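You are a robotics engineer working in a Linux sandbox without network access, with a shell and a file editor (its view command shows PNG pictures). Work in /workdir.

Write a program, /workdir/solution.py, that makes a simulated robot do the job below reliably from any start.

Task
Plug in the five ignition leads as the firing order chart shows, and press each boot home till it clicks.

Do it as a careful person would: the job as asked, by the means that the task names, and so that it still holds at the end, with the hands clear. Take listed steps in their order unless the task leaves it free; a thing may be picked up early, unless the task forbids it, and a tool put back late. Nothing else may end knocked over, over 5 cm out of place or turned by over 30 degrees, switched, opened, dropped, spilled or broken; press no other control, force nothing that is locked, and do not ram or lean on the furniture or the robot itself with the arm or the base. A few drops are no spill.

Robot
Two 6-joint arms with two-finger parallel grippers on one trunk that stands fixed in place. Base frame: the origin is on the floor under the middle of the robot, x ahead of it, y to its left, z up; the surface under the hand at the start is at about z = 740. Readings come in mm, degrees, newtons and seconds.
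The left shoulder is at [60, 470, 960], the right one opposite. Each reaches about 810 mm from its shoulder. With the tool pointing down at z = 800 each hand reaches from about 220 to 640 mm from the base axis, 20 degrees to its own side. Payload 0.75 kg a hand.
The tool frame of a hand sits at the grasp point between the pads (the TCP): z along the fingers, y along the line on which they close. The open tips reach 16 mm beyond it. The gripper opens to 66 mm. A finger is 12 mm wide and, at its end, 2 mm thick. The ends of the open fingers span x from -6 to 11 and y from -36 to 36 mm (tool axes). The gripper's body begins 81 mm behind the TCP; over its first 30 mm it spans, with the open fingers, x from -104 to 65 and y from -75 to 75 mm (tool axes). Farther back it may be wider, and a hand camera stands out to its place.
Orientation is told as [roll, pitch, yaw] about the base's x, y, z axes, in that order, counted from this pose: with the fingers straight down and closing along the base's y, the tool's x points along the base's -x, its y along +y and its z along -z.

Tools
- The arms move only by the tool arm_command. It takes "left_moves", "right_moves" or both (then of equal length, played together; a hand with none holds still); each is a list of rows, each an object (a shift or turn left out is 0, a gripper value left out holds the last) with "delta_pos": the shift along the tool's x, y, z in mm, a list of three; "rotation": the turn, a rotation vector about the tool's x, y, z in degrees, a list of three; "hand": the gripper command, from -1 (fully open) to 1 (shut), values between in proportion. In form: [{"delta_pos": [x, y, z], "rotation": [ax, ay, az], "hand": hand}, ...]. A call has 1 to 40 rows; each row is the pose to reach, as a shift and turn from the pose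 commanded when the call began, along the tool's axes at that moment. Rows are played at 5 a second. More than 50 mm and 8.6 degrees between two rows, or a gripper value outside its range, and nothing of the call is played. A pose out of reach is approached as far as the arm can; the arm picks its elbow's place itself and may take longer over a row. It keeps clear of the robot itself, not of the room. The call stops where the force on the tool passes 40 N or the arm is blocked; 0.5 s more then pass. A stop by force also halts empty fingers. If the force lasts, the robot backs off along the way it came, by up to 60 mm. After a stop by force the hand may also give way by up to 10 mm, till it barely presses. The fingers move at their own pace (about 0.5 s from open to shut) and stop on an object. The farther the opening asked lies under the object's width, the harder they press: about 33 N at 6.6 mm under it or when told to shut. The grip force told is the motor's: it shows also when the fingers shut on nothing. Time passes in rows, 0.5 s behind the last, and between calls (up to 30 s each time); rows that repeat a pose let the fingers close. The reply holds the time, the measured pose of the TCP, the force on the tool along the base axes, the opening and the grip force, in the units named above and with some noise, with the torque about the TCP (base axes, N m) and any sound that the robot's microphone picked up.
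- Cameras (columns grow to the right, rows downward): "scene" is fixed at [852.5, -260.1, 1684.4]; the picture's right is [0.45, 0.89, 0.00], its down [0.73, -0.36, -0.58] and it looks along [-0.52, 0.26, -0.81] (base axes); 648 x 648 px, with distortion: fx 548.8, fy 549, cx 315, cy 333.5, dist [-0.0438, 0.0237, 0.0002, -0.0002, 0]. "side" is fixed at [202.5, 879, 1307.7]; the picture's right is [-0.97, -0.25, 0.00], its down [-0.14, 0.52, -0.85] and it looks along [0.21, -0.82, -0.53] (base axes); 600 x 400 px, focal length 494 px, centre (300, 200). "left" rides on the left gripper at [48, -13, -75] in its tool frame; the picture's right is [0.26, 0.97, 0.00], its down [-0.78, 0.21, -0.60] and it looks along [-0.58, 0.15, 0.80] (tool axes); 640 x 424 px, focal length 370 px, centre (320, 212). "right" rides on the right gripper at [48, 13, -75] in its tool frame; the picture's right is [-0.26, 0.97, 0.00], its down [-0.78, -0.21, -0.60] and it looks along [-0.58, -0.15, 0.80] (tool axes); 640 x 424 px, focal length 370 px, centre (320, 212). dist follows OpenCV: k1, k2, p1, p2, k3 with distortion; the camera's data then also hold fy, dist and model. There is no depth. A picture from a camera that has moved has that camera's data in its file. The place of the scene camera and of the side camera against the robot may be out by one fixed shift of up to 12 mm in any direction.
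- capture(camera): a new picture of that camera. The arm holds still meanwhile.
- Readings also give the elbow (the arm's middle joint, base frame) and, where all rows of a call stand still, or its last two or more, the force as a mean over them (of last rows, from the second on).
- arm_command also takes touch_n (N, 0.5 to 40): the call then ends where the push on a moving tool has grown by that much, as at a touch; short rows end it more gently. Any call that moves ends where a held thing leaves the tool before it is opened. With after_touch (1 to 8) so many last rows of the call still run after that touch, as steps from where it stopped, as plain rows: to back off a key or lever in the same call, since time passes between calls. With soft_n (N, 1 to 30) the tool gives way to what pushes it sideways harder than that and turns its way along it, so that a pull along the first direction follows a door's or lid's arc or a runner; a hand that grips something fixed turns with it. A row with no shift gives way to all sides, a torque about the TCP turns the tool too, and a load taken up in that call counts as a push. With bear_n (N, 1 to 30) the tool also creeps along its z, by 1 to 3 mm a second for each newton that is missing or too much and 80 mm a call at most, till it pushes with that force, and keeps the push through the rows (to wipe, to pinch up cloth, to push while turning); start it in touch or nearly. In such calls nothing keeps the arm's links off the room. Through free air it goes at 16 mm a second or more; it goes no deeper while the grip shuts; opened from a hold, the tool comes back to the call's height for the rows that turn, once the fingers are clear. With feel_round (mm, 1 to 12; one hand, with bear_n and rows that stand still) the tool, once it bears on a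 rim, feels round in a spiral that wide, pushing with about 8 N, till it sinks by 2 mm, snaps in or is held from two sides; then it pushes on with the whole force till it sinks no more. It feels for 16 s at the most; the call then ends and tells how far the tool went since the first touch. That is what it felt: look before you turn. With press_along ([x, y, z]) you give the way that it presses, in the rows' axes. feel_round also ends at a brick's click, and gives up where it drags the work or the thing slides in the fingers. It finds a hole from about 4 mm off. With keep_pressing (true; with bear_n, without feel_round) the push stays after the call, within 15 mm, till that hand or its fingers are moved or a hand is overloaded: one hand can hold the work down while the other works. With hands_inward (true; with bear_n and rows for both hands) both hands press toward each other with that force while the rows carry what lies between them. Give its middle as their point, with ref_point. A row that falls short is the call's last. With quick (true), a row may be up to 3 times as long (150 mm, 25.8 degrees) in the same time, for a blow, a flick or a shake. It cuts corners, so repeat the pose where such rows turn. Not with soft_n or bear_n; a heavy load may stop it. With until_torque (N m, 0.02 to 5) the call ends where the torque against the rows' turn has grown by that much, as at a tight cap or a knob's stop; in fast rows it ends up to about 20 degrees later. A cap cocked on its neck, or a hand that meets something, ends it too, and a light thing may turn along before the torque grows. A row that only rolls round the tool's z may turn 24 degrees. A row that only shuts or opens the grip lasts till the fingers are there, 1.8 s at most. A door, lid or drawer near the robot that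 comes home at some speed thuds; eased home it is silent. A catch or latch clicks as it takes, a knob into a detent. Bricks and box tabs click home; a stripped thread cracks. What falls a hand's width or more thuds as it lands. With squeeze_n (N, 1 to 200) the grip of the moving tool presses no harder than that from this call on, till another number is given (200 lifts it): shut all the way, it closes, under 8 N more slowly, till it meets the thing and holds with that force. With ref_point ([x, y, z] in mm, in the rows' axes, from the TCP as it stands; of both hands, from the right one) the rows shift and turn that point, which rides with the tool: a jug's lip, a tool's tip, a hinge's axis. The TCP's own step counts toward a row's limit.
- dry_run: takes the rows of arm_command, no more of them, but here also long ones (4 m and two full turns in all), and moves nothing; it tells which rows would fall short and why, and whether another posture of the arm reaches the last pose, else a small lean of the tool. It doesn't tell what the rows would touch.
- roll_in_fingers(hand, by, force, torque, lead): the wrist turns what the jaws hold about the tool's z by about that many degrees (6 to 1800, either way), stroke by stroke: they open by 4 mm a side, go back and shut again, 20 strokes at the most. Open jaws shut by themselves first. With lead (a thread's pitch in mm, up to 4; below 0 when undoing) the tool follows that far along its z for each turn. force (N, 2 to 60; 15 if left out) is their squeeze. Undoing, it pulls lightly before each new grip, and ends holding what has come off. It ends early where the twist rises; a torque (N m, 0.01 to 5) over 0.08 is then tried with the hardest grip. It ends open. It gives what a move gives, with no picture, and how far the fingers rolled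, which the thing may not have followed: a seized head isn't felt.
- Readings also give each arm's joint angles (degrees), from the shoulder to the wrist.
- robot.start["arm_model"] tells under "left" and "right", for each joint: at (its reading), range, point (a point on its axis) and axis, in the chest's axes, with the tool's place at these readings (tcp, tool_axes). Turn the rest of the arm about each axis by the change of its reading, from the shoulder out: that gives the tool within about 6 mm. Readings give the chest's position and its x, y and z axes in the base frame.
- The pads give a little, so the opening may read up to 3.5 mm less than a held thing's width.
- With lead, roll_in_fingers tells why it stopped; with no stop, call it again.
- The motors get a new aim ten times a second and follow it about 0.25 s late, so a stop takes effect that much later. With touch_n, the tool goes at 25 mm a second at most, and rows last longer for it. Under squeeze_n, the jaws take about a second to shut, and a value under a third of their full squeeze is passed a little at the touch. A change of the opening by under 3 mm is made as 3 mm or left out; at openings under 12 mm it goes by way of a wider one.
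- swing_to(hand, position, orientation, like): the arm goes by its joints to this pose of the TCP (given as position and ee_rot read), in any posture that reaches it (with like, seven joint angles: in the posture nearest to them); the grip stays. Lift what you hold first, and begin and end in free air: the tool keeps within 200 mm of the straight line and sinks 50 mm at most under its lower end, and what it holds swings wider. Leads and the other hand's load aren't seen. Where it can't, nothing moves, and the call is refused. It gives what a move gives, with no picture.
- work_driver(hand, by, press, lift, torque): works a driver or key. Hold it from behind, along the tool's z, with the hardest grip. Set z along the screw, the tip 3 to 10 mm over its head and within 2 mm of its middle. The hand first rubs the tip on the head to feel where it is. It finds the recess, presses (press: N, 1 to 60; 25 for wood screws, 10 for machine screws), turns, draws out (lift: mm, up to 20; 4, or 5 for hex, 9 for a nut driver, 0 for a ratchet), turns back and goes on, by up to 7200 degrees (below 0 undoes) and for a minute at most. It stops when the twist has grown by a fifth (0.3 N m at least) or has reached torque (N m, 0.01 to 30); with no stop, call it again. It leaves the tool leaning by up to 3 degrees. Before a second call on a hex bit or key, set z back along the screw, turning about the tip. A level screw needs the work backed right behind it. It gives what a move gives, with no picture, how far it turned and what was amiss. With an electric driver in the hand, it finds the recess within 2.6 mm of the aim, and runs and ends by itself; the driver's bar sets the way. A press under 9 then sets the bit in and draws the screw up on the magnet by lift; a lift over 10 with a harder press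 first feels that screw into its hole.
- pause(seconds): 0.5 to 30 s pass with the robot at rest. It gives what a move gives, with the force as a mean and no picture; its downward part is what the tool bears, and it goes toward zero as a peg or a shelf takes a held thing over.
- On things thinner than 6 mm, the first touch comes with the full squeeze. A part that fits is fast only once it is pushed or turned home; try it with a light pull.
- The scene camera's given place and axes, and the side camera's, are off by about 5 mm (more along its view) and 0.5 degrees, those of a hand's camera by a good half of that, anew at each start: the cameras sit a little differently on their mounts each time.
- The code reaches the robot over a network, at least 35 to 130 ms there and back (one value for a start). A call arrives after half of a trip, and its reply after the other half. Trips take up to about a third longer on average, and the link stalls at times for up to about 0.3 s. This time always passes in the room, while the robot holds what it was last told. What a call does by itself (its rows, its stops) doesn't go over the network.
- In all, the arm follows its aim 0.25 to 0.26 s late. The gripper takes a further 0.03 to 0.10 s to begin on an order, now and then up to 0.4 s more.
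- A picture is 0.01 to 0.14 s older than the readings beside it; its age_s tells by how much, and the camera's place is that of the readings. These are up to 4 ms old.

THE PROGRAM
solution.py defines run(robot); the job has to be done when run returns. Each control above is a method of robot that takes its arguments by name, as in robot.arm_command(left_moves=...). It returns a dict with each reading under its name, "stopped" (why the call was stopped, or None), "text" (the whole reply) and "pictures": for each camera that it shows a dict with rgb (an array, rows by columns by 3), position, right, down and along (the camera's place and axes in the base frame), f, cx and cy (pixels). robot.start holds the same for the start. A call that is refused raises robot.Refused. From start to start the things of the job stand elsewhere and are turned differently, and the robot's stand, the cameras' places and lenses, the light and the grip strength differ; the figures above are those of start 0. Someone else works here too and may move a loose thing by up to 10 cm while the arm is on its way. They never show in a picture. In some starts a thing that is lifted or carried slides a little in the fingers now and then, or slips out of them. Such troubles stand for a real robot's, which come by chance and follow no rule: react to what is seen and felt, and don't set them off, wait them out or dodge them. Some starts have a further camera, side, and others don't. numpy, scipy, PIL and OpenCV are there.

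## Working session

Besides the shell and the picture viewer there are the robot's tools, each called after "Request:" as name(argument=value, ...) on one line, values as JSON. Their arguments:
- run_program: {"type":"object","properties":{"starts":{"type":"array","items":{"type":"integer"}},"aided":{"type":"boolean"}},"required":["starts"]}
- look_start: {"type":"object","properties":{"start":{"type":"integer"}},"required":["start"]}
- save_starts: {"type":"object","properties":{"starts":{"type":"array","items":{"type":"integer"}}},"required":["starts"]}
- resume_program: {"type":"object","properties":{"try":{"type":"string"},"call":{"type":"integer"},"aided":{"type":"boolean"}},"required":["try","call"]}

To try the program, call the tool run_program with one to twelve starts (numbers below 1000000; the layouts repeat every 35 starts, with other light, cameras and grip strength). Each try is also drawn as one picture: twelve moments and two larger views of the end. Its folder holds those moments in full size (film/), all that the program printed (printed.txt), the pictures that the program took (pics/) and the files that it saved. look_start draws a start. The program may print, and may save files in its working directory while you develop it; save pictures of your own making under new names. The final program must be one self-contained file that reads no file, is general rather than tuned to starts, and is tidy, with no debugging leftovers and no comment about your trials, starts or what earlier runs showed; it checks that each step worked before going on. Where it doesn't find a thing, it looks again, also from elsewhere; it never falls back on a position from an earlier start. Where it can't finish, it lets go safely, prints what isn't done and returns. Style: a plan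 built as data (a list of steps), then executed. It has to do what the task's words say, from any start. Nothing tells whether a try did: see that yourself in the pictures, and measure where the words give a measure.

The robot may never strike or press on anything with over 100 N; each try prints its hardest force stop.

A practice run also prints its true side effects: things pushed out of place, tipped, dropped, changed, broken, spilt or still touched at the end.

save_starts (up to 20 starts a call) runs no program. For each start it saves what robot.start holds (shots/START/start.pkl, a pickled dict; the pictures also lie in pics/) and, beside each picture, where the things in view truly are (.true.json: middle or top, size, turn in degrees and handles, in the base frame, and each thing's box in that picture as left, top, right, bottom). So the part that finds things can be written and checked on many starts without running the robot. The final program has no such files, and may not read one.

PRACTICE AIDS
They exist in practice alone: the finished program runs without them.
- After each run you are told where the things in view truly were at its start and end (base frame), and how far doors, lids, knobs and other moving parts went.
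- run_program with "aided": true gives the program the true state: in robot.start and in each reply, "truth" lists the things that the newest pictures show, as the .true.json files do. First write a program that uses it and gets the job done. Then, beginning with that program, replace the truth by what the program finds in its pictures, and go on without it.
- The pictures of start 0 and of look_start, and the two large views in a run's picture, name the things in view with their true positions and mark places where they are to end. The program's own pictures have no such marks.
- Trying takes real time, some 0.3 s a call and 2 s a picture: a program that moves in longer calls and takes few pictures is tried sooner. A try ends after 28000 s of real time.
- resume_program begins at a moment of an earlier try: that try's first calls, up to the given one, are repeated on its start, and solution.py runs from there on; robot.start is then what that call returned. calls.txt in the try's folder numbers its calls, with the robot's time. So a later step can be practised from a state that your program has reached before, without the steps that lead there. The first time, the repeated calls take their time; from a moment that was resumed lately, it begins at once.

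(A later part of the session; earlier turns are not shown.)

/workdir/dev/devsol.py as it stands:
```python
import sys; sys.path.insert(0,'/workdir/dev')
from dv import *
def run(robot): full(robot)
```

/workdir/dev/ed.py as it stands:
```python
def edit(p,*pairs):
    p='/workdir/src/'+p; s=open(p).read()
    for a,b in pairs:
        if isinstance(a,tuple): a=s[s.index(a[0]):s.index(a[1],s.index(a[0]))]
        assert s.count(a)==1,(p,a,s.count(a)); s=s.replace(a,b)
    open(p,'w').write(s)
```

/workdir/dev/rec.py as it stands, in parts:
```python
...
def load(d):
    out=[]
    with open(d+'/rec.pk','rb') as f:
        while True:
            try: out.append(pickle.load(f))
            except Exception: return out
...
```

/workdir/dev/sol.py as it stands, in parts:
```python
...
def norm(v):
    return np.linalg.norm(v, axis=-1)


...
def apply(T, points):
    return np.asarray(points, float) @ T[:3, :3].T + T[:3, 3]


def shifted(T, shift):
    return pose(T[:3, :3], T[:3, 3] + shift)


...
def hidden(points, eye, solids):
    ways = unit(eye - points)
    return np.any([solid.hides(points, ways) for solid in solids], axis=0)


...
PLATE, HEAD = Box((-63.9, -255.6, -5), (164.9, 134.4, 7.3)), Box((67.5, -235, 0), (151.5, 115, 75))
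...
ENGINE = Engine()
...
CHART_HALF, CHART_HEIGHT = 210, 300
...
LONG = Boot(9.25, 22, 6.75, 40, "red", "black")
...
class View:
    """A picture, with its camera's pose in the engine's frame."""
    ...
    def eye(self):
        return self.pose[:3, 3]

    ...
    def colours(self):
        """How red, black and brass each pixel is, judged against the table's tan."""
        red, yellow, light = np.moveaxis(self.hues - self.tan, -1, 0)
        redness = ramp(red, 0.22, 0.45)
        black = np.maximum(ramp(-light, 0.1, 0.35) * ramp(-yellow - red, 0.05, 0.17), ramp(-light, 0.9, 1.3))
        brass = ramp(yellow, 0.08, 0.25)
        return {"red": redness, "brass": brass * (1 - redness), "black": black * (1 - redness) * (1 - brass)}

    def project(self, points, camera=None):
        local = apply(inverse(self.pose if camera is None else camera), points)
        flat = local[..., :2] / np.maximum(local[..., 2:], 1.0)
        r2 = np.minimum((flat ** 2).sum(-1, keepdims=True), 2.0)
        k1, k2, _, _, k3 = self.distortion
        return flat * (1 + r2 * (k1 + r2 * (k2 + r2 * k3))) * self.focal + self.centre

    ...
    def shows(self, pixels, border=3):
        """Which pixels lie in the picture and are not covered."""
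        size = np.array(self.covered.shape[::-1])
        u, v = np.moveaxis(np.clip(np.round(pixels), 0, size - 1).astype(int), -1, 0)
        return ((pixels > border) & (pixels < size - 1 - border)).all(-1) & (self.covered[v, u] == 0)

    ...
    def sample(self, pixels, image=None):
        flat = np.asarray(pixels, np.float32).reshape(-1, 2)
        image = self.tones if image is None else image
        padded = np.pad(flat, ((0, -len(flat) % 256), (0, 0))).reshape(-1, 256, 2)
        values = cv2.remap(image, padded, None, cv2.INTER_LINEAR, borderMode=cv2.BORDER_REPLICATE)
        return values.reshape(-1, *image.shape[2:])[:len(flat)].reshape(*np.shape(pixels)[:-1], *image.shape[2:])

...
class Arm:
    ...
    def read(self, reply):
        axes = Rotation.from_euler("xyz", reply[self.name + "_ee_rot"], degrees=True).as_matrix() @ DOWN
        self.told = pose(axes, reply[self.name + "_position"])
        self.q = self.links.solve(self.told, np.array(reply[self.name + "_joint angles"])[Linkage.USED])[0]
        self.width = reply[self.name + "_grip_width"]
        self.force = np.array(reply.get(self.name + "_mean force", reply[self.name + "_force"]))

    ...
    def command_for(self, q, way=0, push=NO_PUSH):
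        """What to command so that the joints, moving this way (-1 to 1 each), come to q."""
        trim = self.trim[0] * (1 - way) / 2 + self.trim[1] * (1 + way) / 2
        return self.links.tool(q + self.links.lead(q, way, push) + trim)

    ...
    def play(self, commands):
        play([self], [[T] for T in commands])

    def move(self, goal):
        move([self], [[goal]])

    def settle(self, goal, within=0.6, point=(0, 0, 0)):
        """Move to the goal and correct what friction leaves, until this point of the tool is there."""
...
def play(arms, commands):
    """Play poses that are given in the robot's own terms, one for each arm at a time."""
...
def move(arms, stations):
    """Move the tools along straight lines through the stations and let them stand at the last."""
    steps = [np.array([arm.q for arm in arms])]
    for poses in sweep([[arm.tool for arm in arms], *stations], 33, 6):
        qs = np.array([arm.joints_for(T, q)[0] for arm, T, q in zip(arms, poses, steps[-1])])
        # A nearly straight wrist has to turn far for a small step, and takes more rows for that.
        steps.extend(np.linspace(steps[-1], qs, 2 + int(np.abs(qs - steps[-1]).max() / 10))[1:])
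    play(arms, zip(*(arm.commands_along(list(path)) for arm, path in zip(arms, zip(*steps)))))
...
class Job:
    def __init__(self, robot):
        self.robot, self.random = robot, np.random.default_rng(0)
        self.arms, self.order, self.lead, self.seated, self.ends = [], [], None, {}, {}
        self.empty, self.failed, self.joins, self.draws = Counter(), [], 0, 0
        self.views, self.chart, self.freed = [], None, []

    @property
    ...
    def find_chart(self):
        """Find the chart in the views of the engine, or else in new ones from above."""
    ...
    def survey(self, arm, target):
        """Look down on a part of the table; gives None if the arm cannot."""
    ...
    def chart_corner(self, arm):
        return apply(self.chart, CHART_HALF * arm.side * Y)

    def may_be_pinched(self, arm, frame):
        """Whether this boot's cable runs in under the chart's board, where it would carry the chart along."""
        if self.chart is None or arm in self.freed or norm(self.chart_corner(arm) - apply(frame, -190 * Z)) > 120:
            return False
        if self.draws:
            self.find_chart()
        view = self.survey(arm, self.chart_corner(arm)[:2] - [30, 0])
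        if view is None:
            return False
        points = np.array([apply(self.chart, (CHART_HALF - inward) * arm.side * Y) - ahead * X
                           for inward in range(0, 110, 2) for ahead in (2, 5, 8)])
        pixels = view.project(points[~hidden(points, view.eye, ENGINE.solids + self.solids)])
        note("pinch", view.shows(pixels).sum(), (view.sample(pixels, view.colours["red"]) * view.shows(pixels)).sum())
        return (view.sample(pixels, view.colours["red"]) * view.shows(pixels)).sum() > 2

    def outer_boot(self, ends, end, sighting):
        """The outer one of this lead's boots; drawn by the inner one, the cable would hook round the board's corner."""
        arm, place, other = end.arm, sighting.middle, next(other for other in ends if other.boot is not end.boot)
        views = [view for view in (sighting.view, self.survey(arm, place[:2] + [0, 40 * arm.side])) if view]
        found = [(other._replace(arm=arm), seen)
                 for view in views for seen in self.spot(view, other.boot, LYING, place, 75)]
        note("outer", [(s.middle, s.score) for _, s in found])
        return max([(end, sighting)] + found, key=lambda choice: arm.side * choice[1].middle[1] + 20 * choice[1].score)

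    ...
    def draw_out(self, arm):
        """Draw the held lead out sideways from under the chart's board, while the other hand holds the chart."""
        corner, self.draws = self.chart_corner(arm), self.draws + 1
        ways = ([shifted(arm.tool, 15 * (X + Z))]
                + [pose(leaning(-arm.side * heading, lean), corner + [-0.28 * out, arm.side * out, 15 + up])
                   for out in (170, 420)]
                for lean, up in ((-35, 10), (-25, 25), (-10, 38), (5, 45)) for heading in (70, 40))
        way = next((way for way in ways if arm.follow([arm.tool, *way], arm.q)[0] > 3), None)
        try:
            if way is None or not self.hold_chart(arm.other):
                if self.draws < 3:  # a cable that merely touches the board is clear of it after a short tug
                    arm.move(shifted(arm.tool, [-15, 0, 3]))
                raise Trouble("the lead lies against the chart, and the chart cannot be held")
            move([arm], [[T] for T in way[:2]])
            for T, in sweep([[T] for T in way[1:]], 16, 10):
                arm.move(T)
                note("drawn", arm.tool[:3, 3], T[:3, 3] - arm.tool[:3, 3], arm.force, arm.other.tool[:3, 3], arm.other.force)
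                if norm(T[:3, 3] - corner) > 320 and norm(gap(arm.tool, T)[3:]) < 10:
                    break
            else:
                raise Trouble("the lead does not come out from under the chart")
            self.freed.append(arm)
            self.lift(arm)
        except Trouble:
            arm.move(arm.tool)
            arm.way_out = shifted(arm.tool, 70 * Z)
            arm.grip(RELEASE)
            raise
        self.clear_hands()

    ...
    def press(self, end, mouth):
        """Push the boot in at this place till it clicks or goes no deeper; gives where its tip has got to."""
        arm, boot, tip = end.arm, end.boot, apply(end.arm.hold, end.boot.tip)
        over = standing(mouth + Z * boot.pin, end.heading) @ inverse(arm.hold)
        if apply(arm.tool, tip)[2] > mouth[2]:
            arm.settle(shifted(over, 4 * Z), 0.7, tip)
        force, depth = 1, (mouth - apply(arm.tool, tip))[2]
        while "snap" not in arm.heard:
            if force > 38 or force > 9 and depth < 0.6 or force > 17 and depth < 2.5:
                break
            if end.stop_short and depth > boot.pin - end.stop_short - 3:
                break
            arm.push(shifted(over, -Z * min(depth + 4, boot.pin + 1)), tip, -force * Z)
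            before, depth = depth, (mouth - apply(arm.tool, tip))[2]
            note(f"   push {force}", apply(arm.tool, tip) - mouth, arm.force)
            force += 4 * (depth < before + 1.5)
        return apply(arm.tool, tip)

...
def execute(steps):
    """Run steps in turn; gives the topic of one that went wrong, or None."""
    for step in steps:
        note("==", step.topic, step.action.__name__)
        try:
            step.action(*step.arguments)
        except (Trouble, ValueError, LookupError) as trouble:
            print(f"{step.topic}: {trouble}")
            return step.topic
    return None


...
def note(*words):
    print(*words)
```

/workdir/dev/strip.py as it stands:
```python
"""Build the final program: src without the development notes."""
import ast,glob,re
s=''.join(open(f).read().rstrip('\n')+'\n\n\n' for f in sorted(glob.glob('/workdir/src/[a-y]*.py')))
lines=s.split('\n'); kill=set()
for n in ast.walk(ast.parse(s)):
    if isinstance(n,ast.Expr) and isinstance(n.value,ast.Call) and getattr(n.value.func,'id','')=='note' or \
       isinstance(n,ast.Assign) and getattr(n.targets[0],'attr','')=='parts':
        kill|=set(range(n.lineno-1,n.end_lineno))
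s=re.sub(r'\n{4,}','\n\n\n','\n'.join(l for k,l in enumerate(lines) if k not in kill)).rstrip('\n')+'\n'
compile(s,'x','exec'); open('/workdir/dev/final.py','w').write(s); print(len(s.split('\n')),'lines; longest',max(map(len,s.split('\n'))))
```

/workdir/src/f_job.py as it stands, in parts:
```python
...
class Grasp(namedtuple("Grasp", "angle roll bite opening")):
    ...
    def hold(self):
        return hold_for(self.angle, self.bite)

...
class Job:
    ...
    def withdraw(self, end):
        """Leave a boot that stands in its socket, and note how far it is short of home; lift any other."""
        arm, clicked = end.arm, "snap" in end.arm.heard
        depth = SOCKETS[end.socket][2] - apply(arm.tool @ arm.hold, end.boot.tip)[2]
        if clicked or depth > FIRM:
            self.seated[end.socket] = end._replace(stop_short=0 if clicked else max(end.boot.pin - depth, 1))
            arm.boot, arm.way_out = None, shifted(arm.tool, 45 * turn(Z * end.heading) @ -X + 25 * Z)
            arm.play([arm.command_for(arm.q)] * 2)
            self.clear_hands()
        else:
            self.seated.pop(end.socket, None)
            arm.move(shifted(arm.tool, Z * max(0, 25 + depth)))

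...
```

View /workdir/v/a.png

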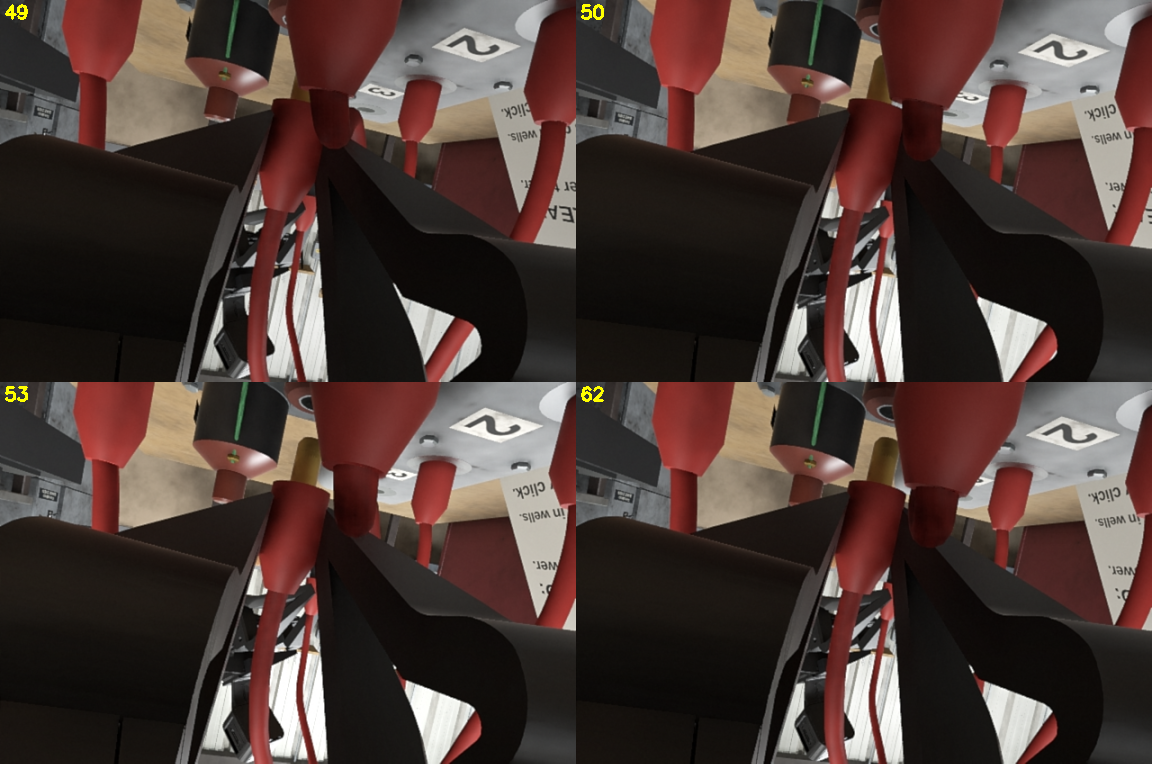

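```bash
cd /workdir/dev; python3 - <<'EOF'
from ed import edit
edit('f_job.py',
(('    def may_be_pinched(self, arm, frame):','    def outer_boot('),
'''    def board_edge(self, arm):
        """Points just before the lower edge of the chart's board, where it stands out beside the engine."""
        points = np.array([apply(self.chart, (CHART_HALF - inward) * arm.side * Y) - ahead * X
                           for inward in range(0, 110, 2) for ahead in (2, 5, 8)])
        return points[(points[:, 1] < PLATE.low[1]) | (points[:, 1] > PLATE.high[1])]

    def may_be_pinched(self, arm, frame):
        """Whether this boot's cable runs in under the chart's board, where it would carry the chart along."""
        if self.chart is None or arm in self.freed or not (norm(self.board_edge(arm) - apply(frame, -190 * Z)) < 120).any():
            return False
        if self.chart_touched:
            self.find_chart()
        if len(self.tugs) > 1 and norm(self.chart_corner(arm) - self.tugs[0]) < 8:
            return False  # the chart has not followed the lead
        view, points = self.survey(arm, self.chart_corner(arm)[:2] - [30, 0]), self.board_edge(arm)
        if view is None:
            return False
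        pixels = view.project(points)
        seen = view.shows(pixels) & ~hidden(points, view.eye, ENGINE.solids + self.solids)
        note("pinch", seen.sum(), view.sample(pixels, view.colours["red"]) @ seen)
        return seen.any() and view.sample(pixels, view.colours["red"]) @ seen > 2

'''),
('''        corner, self.draws = self.chart_corner(arm), self.draws + 1
''','''        corner, self.chart_touched = self.chart_corner(arm), True
'''),
('''                if self.draws < 3:  # a cable that merely touches the board is clear of it after a short tug
                    arm.move(shifted(arm.tool, [-15, 0, 3]))
''','''                if len(self.tugs) < 2:  # a cable that merely touches the board is clear of it after a short tug
                    self.tugs.append(corner)
                    arm.move(shifted(arm.tool, [-20, 0, 3]))
'''),
('''        self.empty, self.failed, self.joins, self.draws = Counter(), [], 0, 0
        self.views, self.chart, self.freed = [], None, []
''','''        self.empty, self.failed, self.joins, self.views = Counter(), [], 0, []
        self.chart, self.chart_touched, self.tugs, self.freed = None, False, [], []
'''),
('''            arm.settle(shifted(over, 4 * Z), 0.7, tip)
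        force, depth''','''            arm.settle(shifted(over, 4 * Z), 0.7, tip)
            for _ in range(3):  # a plugged cable may push the hand aside
                aside = (apply(arm.tool, tip) - mouth) * [1, 1, 0]
                if 1.5 < norm(aside) < 12:
                    over = shifted(over, -0.8 * aside)
                    arm.move(shifted(over, 4 * Z))
        force, depth'''))
edit('c_view.py',
('''        padded = np.pad(flat, ((0, -len(flat) % 256), (0, 0))).reshape(-1, 256, 2)''',
'''        padded = np.pad(flat, ((0, 256 - len(flat) % 256), (0, 0))).reshape(-1, 256, 2)'''))
edit('f_job.py',('except (Trouble, ValueError, LookupError) as trouble:','except (Trouble, ValueError, LookupError, cv2.error) as trouble:'),
('''        if self.chart is None or arm in self.freed or not (norm(self.board_edge(arm) - apply(frame, -190 * Z)) < 120).any():
            return False
''','''        if self.chart is None or arm in self.freed or (norm(self.board_edge(arm) - apply(frame, -190 * Z)) > 110).all():
            return False
'''))
EOF
sh build.sh; grep -n "draws" sol.py; cat exp_res.py; grep -n "red lead 4 plug" ../runs/060_start83/log.txt | head -2; python3 - <<'EOF'
from dv import *
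v=View({'rgb':np.zeros((40,40,3),np.uint8),'f':1,'cx':1,'cy':1},np.eye(4),np.zeros(3))
print(v.sample(np.zeros((0,2)),v.colours['red']).shape,v.sample(np.zeros((256,2))).shape,v.shows(np.zeros((0,2))),hidden(np.zeros((0,3)),Z,ENGINE.solids))
EOF
```

```text
import sys; sys.path.insert(0,'/workdir/dev')
from dv import *
def run(robot):
    run_,call,count=open('/workdir/dev/exp.txt').read().split()
    robot=instrument(robot,int(call)); job,=load(f'/workdir/runs/{run_}/st/s{call}.st',robot)
    if not hasattr(job,'freed'): job.draws=0; job.views=[]; job.freed=[]; job.chart=getattr(job,'chart',None)
    execute([s for s in job.plan([]) if job.lead and s.topic==job.lead.name][:int(count)])
216:== red lead 4 plug call 252 t=474 cpu=63
304:== red lead 4 plug call 394 t=653 cpu=67
(0,) (256, 3) [] []
```

```bash
cd /workdir/dev; python3 - <<'EOF'
from ed import edit
edit('f_job.py',('return seen.any() and view.sample','return view.sample'))
EOF
sh build.sh; sed -i "s/    if not hasattr(job,'freed').*/    if not hasattr(job,'tugs'): job.tugs=[]; job.chart_touched=False/" exp_res.py; grep -n "red lead 4 approach" ../runs/060_start83/log.txt | head -1; echo "060_start83 249 3" > exp.txt; ls ../runs/060_start83/st | grep "s2[45]"; cp exp_res.py ../solution.py
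```

```text
210:== red lead 4 approach call 249 t=463 cpu=60
s249.st
s252.st
```

Request:
resume_program(try="060_start83", call=249)

```text
start 83: the program ran to its end; ended at 595 s after 94 calls; force stops 0; side effects: spark lead b is still touched; picture: runs/061_start83/film.png
truly, at the start (base frame, mm): red ignition lead middle [424.0, 325.0, 744.0]; red short boot middle [298.0, 330.0, 748.0], turned 99.0 degrees; red long boot middle [294.0, 277.0, 749.0], turned 99.0 degrees; red ignition lead middle [496.0, 126.0, 748.0]; red short boot middle [389.0, 190.0, 748.0], turned 67.0 degrees; red long boot middle [358.0, 147.0, 749.0], turned 67.0 degrees; red ignition lead middle [501.0, -345.0, 744.0]; red short boot middle [377.0, -319.0, 748.0], turned 89.0 degrees; red long boot middle [365.0, -370.0, 749.0], turned 89.0 degrees; red ignition lead middle [458.0, -509.0, 744.0]; red short boot middle [364.0, -424.0, 748.0], turned 60.0 degrees; red long boot middle [327.0, -463.0, 749.0], turned 59.0 degrees; black ignition lead middle [295.0, -11.0, 744.0]; black short boot middle [277.0, 145.0, 748.0], turned 7.0 degrees; black short boot middle [313.0, -167.0, 748.0], turned -174.0 degrees
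truly, at the end (base frame, mm): red ignition lead middle [522.0, -141.0, 981.0]; red short boot middle [474.0, -66.0, 845.0], turned -68.0 degrees; red long boot middle [534.0, -258.0, 891.0], turned 120.0 degrees; red ignition lead middle [496.0, 126.0, 748.0]; red short boot middle [389.0, 190.0, 748.0], turned 67.0 degrees; red long boot middle [358.0, 147.0, 749.0], turned 67.0 degrees; red ignition lead middle [536.0, -81.0, 939.0]; red short boot middle [474.0, -14.0, 844.0], turned 24.0 degrees; red long boot middle [558.0, -142.0, 811.0], turned 82.0 degrees; red ignition lead middle [500.0, -74.0, 952.0]; red short boot middle [422.0, -66.0, 843.0], turned 68.0 degrees; red long boot middle [558.0, -58.0, 811.0], turned 112.0 degrees; black ignition lead middle [295.0, -11.0, 744.0]; black short boot middle [277.0, 145.0, 748.0], turned 7.0 degrees; black short boot middle [313.0, -167.0, 748.0], turned -174.0 degrees; firing order chart middle [755.0, -49.0, 873.0], turned -84.0 degrees
```

```bash
cd /workdir; cut -c1-130 runs/061_start83/log.txt | grep -v "^ push [12][0-9]" | head -50
```

```text
== red lead 4 approach call 249 t=463 cpu=0
v0@250 hold left [-2.01 0.01 0. 0.14 -0.16 0.78] 0.53 [46, 22, 32, 23, 24, 32] 14.5
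ways tower 4 [(-90.0, 0, 0.59), (-86.0, 0, 0.32), (-94.0, 0, 0.3)] 57.00 6.80 -19.96
v1@251 hold right [1.77 0.26 0. 0.21 1.48 0.06] 0.67 [76, 38, 48, 46, 40, 53] 16.3
ways well 4 [(52.5, 0, 0.89), (56.5, 0, 0.89), (60.5, 0, 0.89)] 51.22 10.90 -19.71
route ['left', 'right'] 6 127 518.61
== red lead 4 plug call 252 t=475 cpu=4
v2@259 hold left [-0.51 0.68 -0. 0.1 0.18 0.07] 0.39 [34, 12, 10, 11, 9, 13] 14.5
engine [-0.1 -0.12 0.07 0.29 -0.94 -0.34] 97 0.35 [ 0.06 -0.21 0.8 ]
 push 1 [1.01 1.34 6.82] [-0.3 2.93 8.4 ]
 push 1 [0.95 1.24 6.42] [-3.51 5.64 9.87]
 push 5 [1.55 0.21 5.31] [ 0.65 3.25 10.97]
 push 9 [1.23 1.32 2.27] [-2.86 5.53 11.77]
 push 9 [ 0.97 1.4 -0.1 ] [-3.87 6.13 12.31]
 push 9 [ 1.33 1.16 -0.15] [ 0.64 2.96 12.27]
pressed tower 4 [0. 0. 0.] [ 1.33 1.16 -0.15] [-1.16 1.33 -0.15] 
v3@281 hold left [ 0.27 -0.33 -0. -0.06 -0.06 -0.04] 0.49 [43, 29, 43, 15, 24, 22] 14.5
engine [-0.12 -0.03 0.07 0.28 -0.73 -0.3 ] 93 0.34 [-0.16 -0.2 0.59]
 push 1 [0.76 0.63 4.39] [-0.57 3.37 8.07]
 push 1 [0.86 0.35 4.12] [-1.99 4.56 9.14]
 push 5 [0.49 0.75 1.95] [-7.21 8.79 10.62]
 push 5 [1.09 0.65 1.05] [-5.92 7.85 11.24]
 push 9 [1.96 0.79 0.23] [ 2.89 0.87 11.05]
pressed tower 4 [-0.5 -0.5 0. ] [1.46 0.29 0.23] [-0.29 1.46 0.23] 
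v4@299 hold left [-0.07 -0.09 0. -0.01 -0.1 0.01] 0.7 [60, 40, 41, 41, 60, 26] 14.5
engine [-0.06 -0.06 0.02 0.09 -0.77 -0.37] 89 0.33 [ 0.17 -0.26 0.67]
 push 1 [0.11 1.77 3.91] [-2.35 4. 7.89]
 push 1 [0.31 1.36 2.52] [-7.13 7.41 9.55]
 push 5 [0.28 1.12 1.29] [-4.18 5.25 10.39]
 push 9 [ 1.32 1.39 -0.36] [ 3.73 -0.9 11. ]
 push 9 [ 1.55 1.39 -0.66] [ 2.31 0.04 11.67]
pressed tower 4 [-0.5 -1. 0. ] [ 1.03 0.96 -1.57] [-0.96 1.03 -1.57] 
v5@316 hold left [-0.34 -0.03 -0. -0.05 0.11 0.02] 0.72 [62, 51, 41, 41, 31, 61] 14.5
engine [-0.07 -0.04 0.03 0.11 -0.85 -0.49] 82 0.31 [ 0.14 -0.37 0.75]
 push 1 [ 0.78 -0.09 4.46] [-1.13 2.74 8.1 ]
 push 1 [ 0.85 -0.35 3.63] [0.62 2.14 9.11]
 push 5 [0.2 0.3 1.41] [-5.63 6.99 10.55]
 push 5 [ 0.37 -0.04 1.66] [-0.61 2.58 10.51]
 push 9 [ 0.57 0.49 -0.68] [-1.93 3.89 11.23]
 push 9 [ 0.87 0.31 -1.04] [ 1.49 0.91 11.84]
 push 33 [ 0.68 -0.5 -11.51] [-3.44 3.55 30.3 ]
  [339 arm_command] {'heard': 'snap'}
 push 37 [ 0.62 -0.04 -15.05] [-2.47 2.31 30.28]
pressed tower 4 [-0.5 -1. 0. ] [ 0.12 -1.04 -15.05] [ 1.04 0.12 -15.05] snap
route ['left'] 1 0 199.83
== red lead 4 press_home call 343 t=595 cpu=6
```

```bash
cd /workdir/dev; python3 - <<'EOF'
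import rec,glob,numpy as np,re
def show(d,only=None):
    R=rec.load(d); out=[]
    for k,e in enumerate(R):
        if k and 'snap' in str(e[2].get('heard')):
            n=[x for x in e[1] if x.endswith('_moves')][0][:-6]
            z=[R[j][2][n+'_position'][2] for j in (k,k+1,k+2) if j<len(R) and n+'_position' in R[j][2]]
            f=[R[j][2].get(n+'_mean force',R[j][2][n+'_force'])[2] for j in (k,k+1,k+2) if j<len(R) and n+'_position' in R[j][2]]
            out.append(f'{z[0]:.0f}:{z[1]-z[0]:+.1f}/{z[2]-z[0]:+.1f}({f[1]:.0f})')
    print(d[-7:],*out)
show('/workdir/runs/061_start83')
for s in (83,82,80,75,81,84): show(f'/workdir/runs/060_start{s}')
show('/workdir/runs/058_start72')
EOF
python3 -c "
import json,glob
print(open(glob.glob('/workdir/shots/*/pics/000_scene.true.json')[0]).read()[:600])"
```

```text
start83 856:+2.1/+7.4(4)
start83 852:+0.2/+0.8(1) 829:+0.7/+0.9(-1) 854:+0.3/+0.1(-3) 831:+0.4/+0.3(0) 856:+0.4/+6.0(1) 830:+0.1/-0.2(2) 866:+0.2/+0.4(4) 852:+0.3/+0.9(-3) 856:+0.3/+0.5(-0) 833:+0.3/+1.0(0)
start82 850:+0.4/+0.5(-0) 835:+0.5/+0.7(-0) 849:+0.3/+1.0(1) 834:+0.2/+1.4(-3) 852:+0.5/+1.0(3) 831:+0.4/+0.5(-1) 870:+0.3/+0.5(1) 847:+0.3/+0.7(-1) 849:+0.4/+0.8(-1) 832:+0.4/+0.7(-2)
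start80 851:+0.1/+0.3(-2) 838:-0.1/-0.1(-4) 851:+0.2/+0.6(1) 836:+0.0/+0.2(-0) 855:+0.0/+0.4(-3) 833:+0.1/+0.7(-2) 874:+0.0/-0.2(-6) 852:-0.3/+0.1(-4) 853:+0.0/+0.4(-1) 833:+0.2/+0.5(-1)
start75 845:+0.1/+0.2(-1) 840:+0.2/+1.3(1) 843:+0.1/+0.3(-0) 840:+0.1/+0.8(1) 873:+0.1/+1.5(-2) 848:+0.1/+0.0(0) 853:+0.1/+0.1(-2) 844:+0.4/+0.7(1) 852:+0.1/+0.2(-3) 840:+0.0/-0.1(0)
start81 854:+0.1/+0.1(-3) 831:-0.2/+0.4(0) 855:+0.2/+0.4(-2) 832:-0.1/+0.2(-2) 878:+0.1/+1.0(-1) 854:+0.1/+1.3(-3) 855:-0.2/+0.4(-1) 838:+0.2/+0.4(0) 856:-0.1/+0.3(-0) 835:+0.2/+0.1(-2)
start84 862:-0.2/+0.9(1) 828:+0.1/+0.4(-1) 861:-0.2/-0.1(-3) 827:+0.2/+0.0(-4) 864:+0.1/-0.4(-1) 825:-0.2/+0.0(-3) 870:-0.3/+0.8(-1) 856:-0.2/-0.6(-2) 865:+0.1/+0.3(-1) 828:-0.3/-0.4(-2)
start72 856:-0.1/+0.0(-1) 835:+0.3/+0.5(-1) 856:-0.1/+0.3(-2) 834:+0.4/+1.0(-4) 871:+0.3/+0.9(-1) 857:-0.1/+0.0(1) 849:+0.4/+0.9(2) 832:-0.2/+0.3(-3) 850:+0.3/-0.4(-1) 835:-0.3/-0.1(0)
{"time_s": 0.0, "things": [{"name": "red ignition lead", "centre": [493.0, 595.0, 744.0], "corners": [[562.0, 651.0, 743.0], [392.0, 561.0, 748.0], [421.0, 518.0, 749.0], [576.0, 619.0, 743.0]], "top_z": 749.0, "box": [35, 526, 203, 592]}, {"name": "red short boot", "centre": [375.0, 550.0, 748.0], "size": [17.0, 17.0, 44.0], "yaw": 122.0, "tilt": 90, "foot_top_z": [737.0, 759.0], "box": [202, 558, 241, 575]}, {"name": "red long boot", "centre": [392.0, 500.0, 749.0], "size": [19.0, 19.0, 72.0], "yaw": 122.0, "tilt": 90, "foot_top_z": [736.0, 761.0], "box": [202, 519, 262, 536]}, {"name": "red
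```

View /workdir/runs/061_start83/film.png

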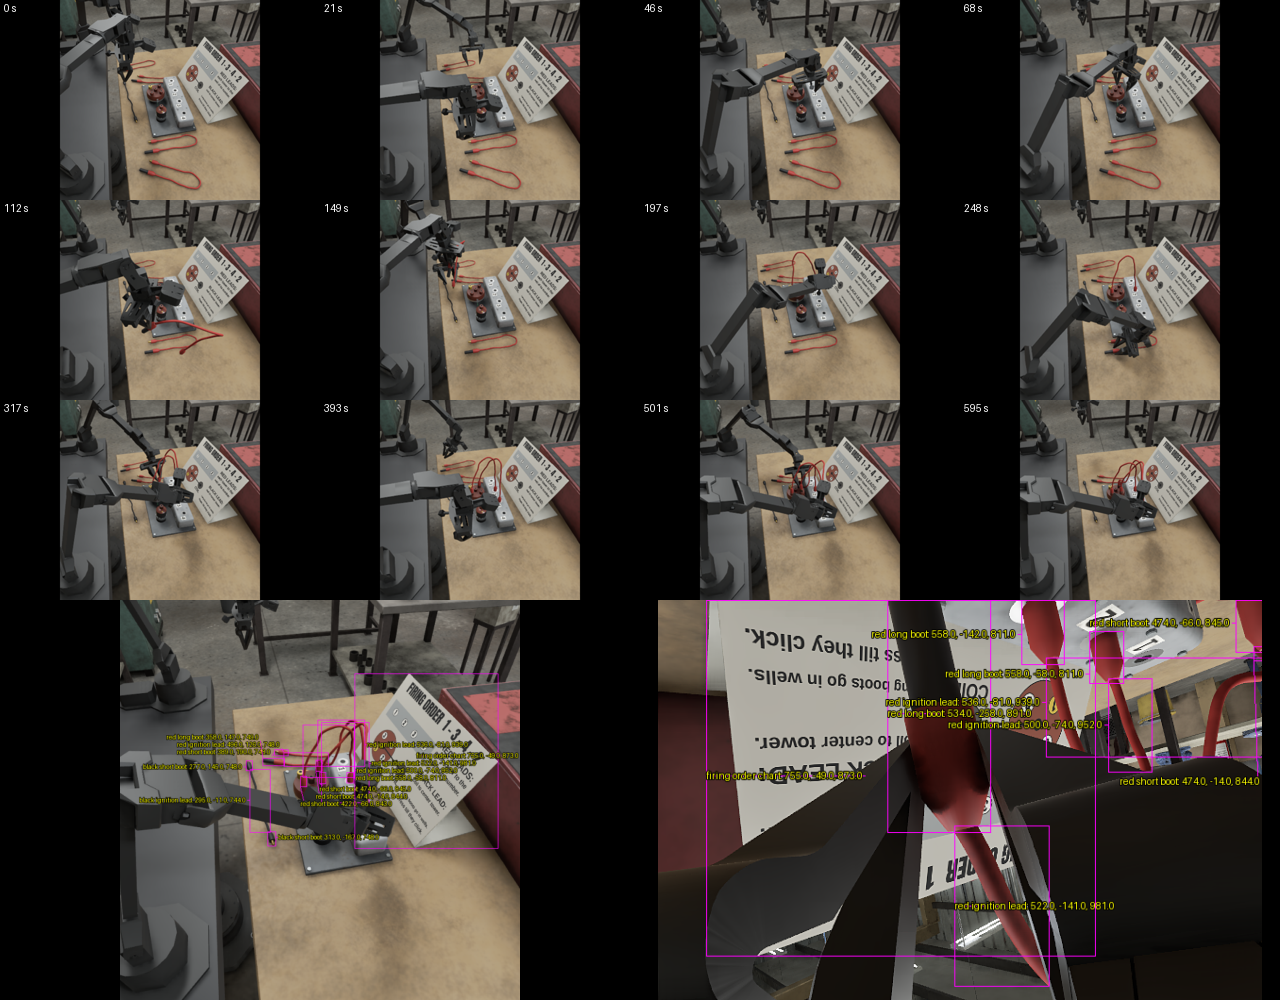

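```bash
cd /workdir; grep -c "'pop\|pop'" runs/0[345678]*/log.txt | grep -v ":0" | tr '\n' ' '; echo; grep -ho "'heard': '[^']*'" runs/0{37,44,58,60}_*/log.txt | sort | uniq -c; cd dev; python3 - <<'EOF'
from ed import edit
edit('f_job.py',
('''            arm.play([arm.command_for(arm.q)] * 2)
''','''            # A light push keeps a short boot from being lifted by a hand that lies on a plugged cable.
            push = apply(arm.hold, end.boot.tip), arm.hold[:3, 2] * (0 if end.boot is LONG else 8)
            arm.play([arm.command_for(arm.q, push=push)] * 2)
'''))
EOF
sh build.sh; cp devsol.py ../solution.py; python3 strip.py
```

```text
runs/034_start43/log.txt:1 runs/034_start55/log.txt:1 runs/036_start50/log.txt:2 runs/036_start51/log.txt:1 
    347 'heard': 'snap'
      1 'heard': 'thud'
2068 lines; longest 120grep: runs/044_*/log.txt: No such file or directory
```

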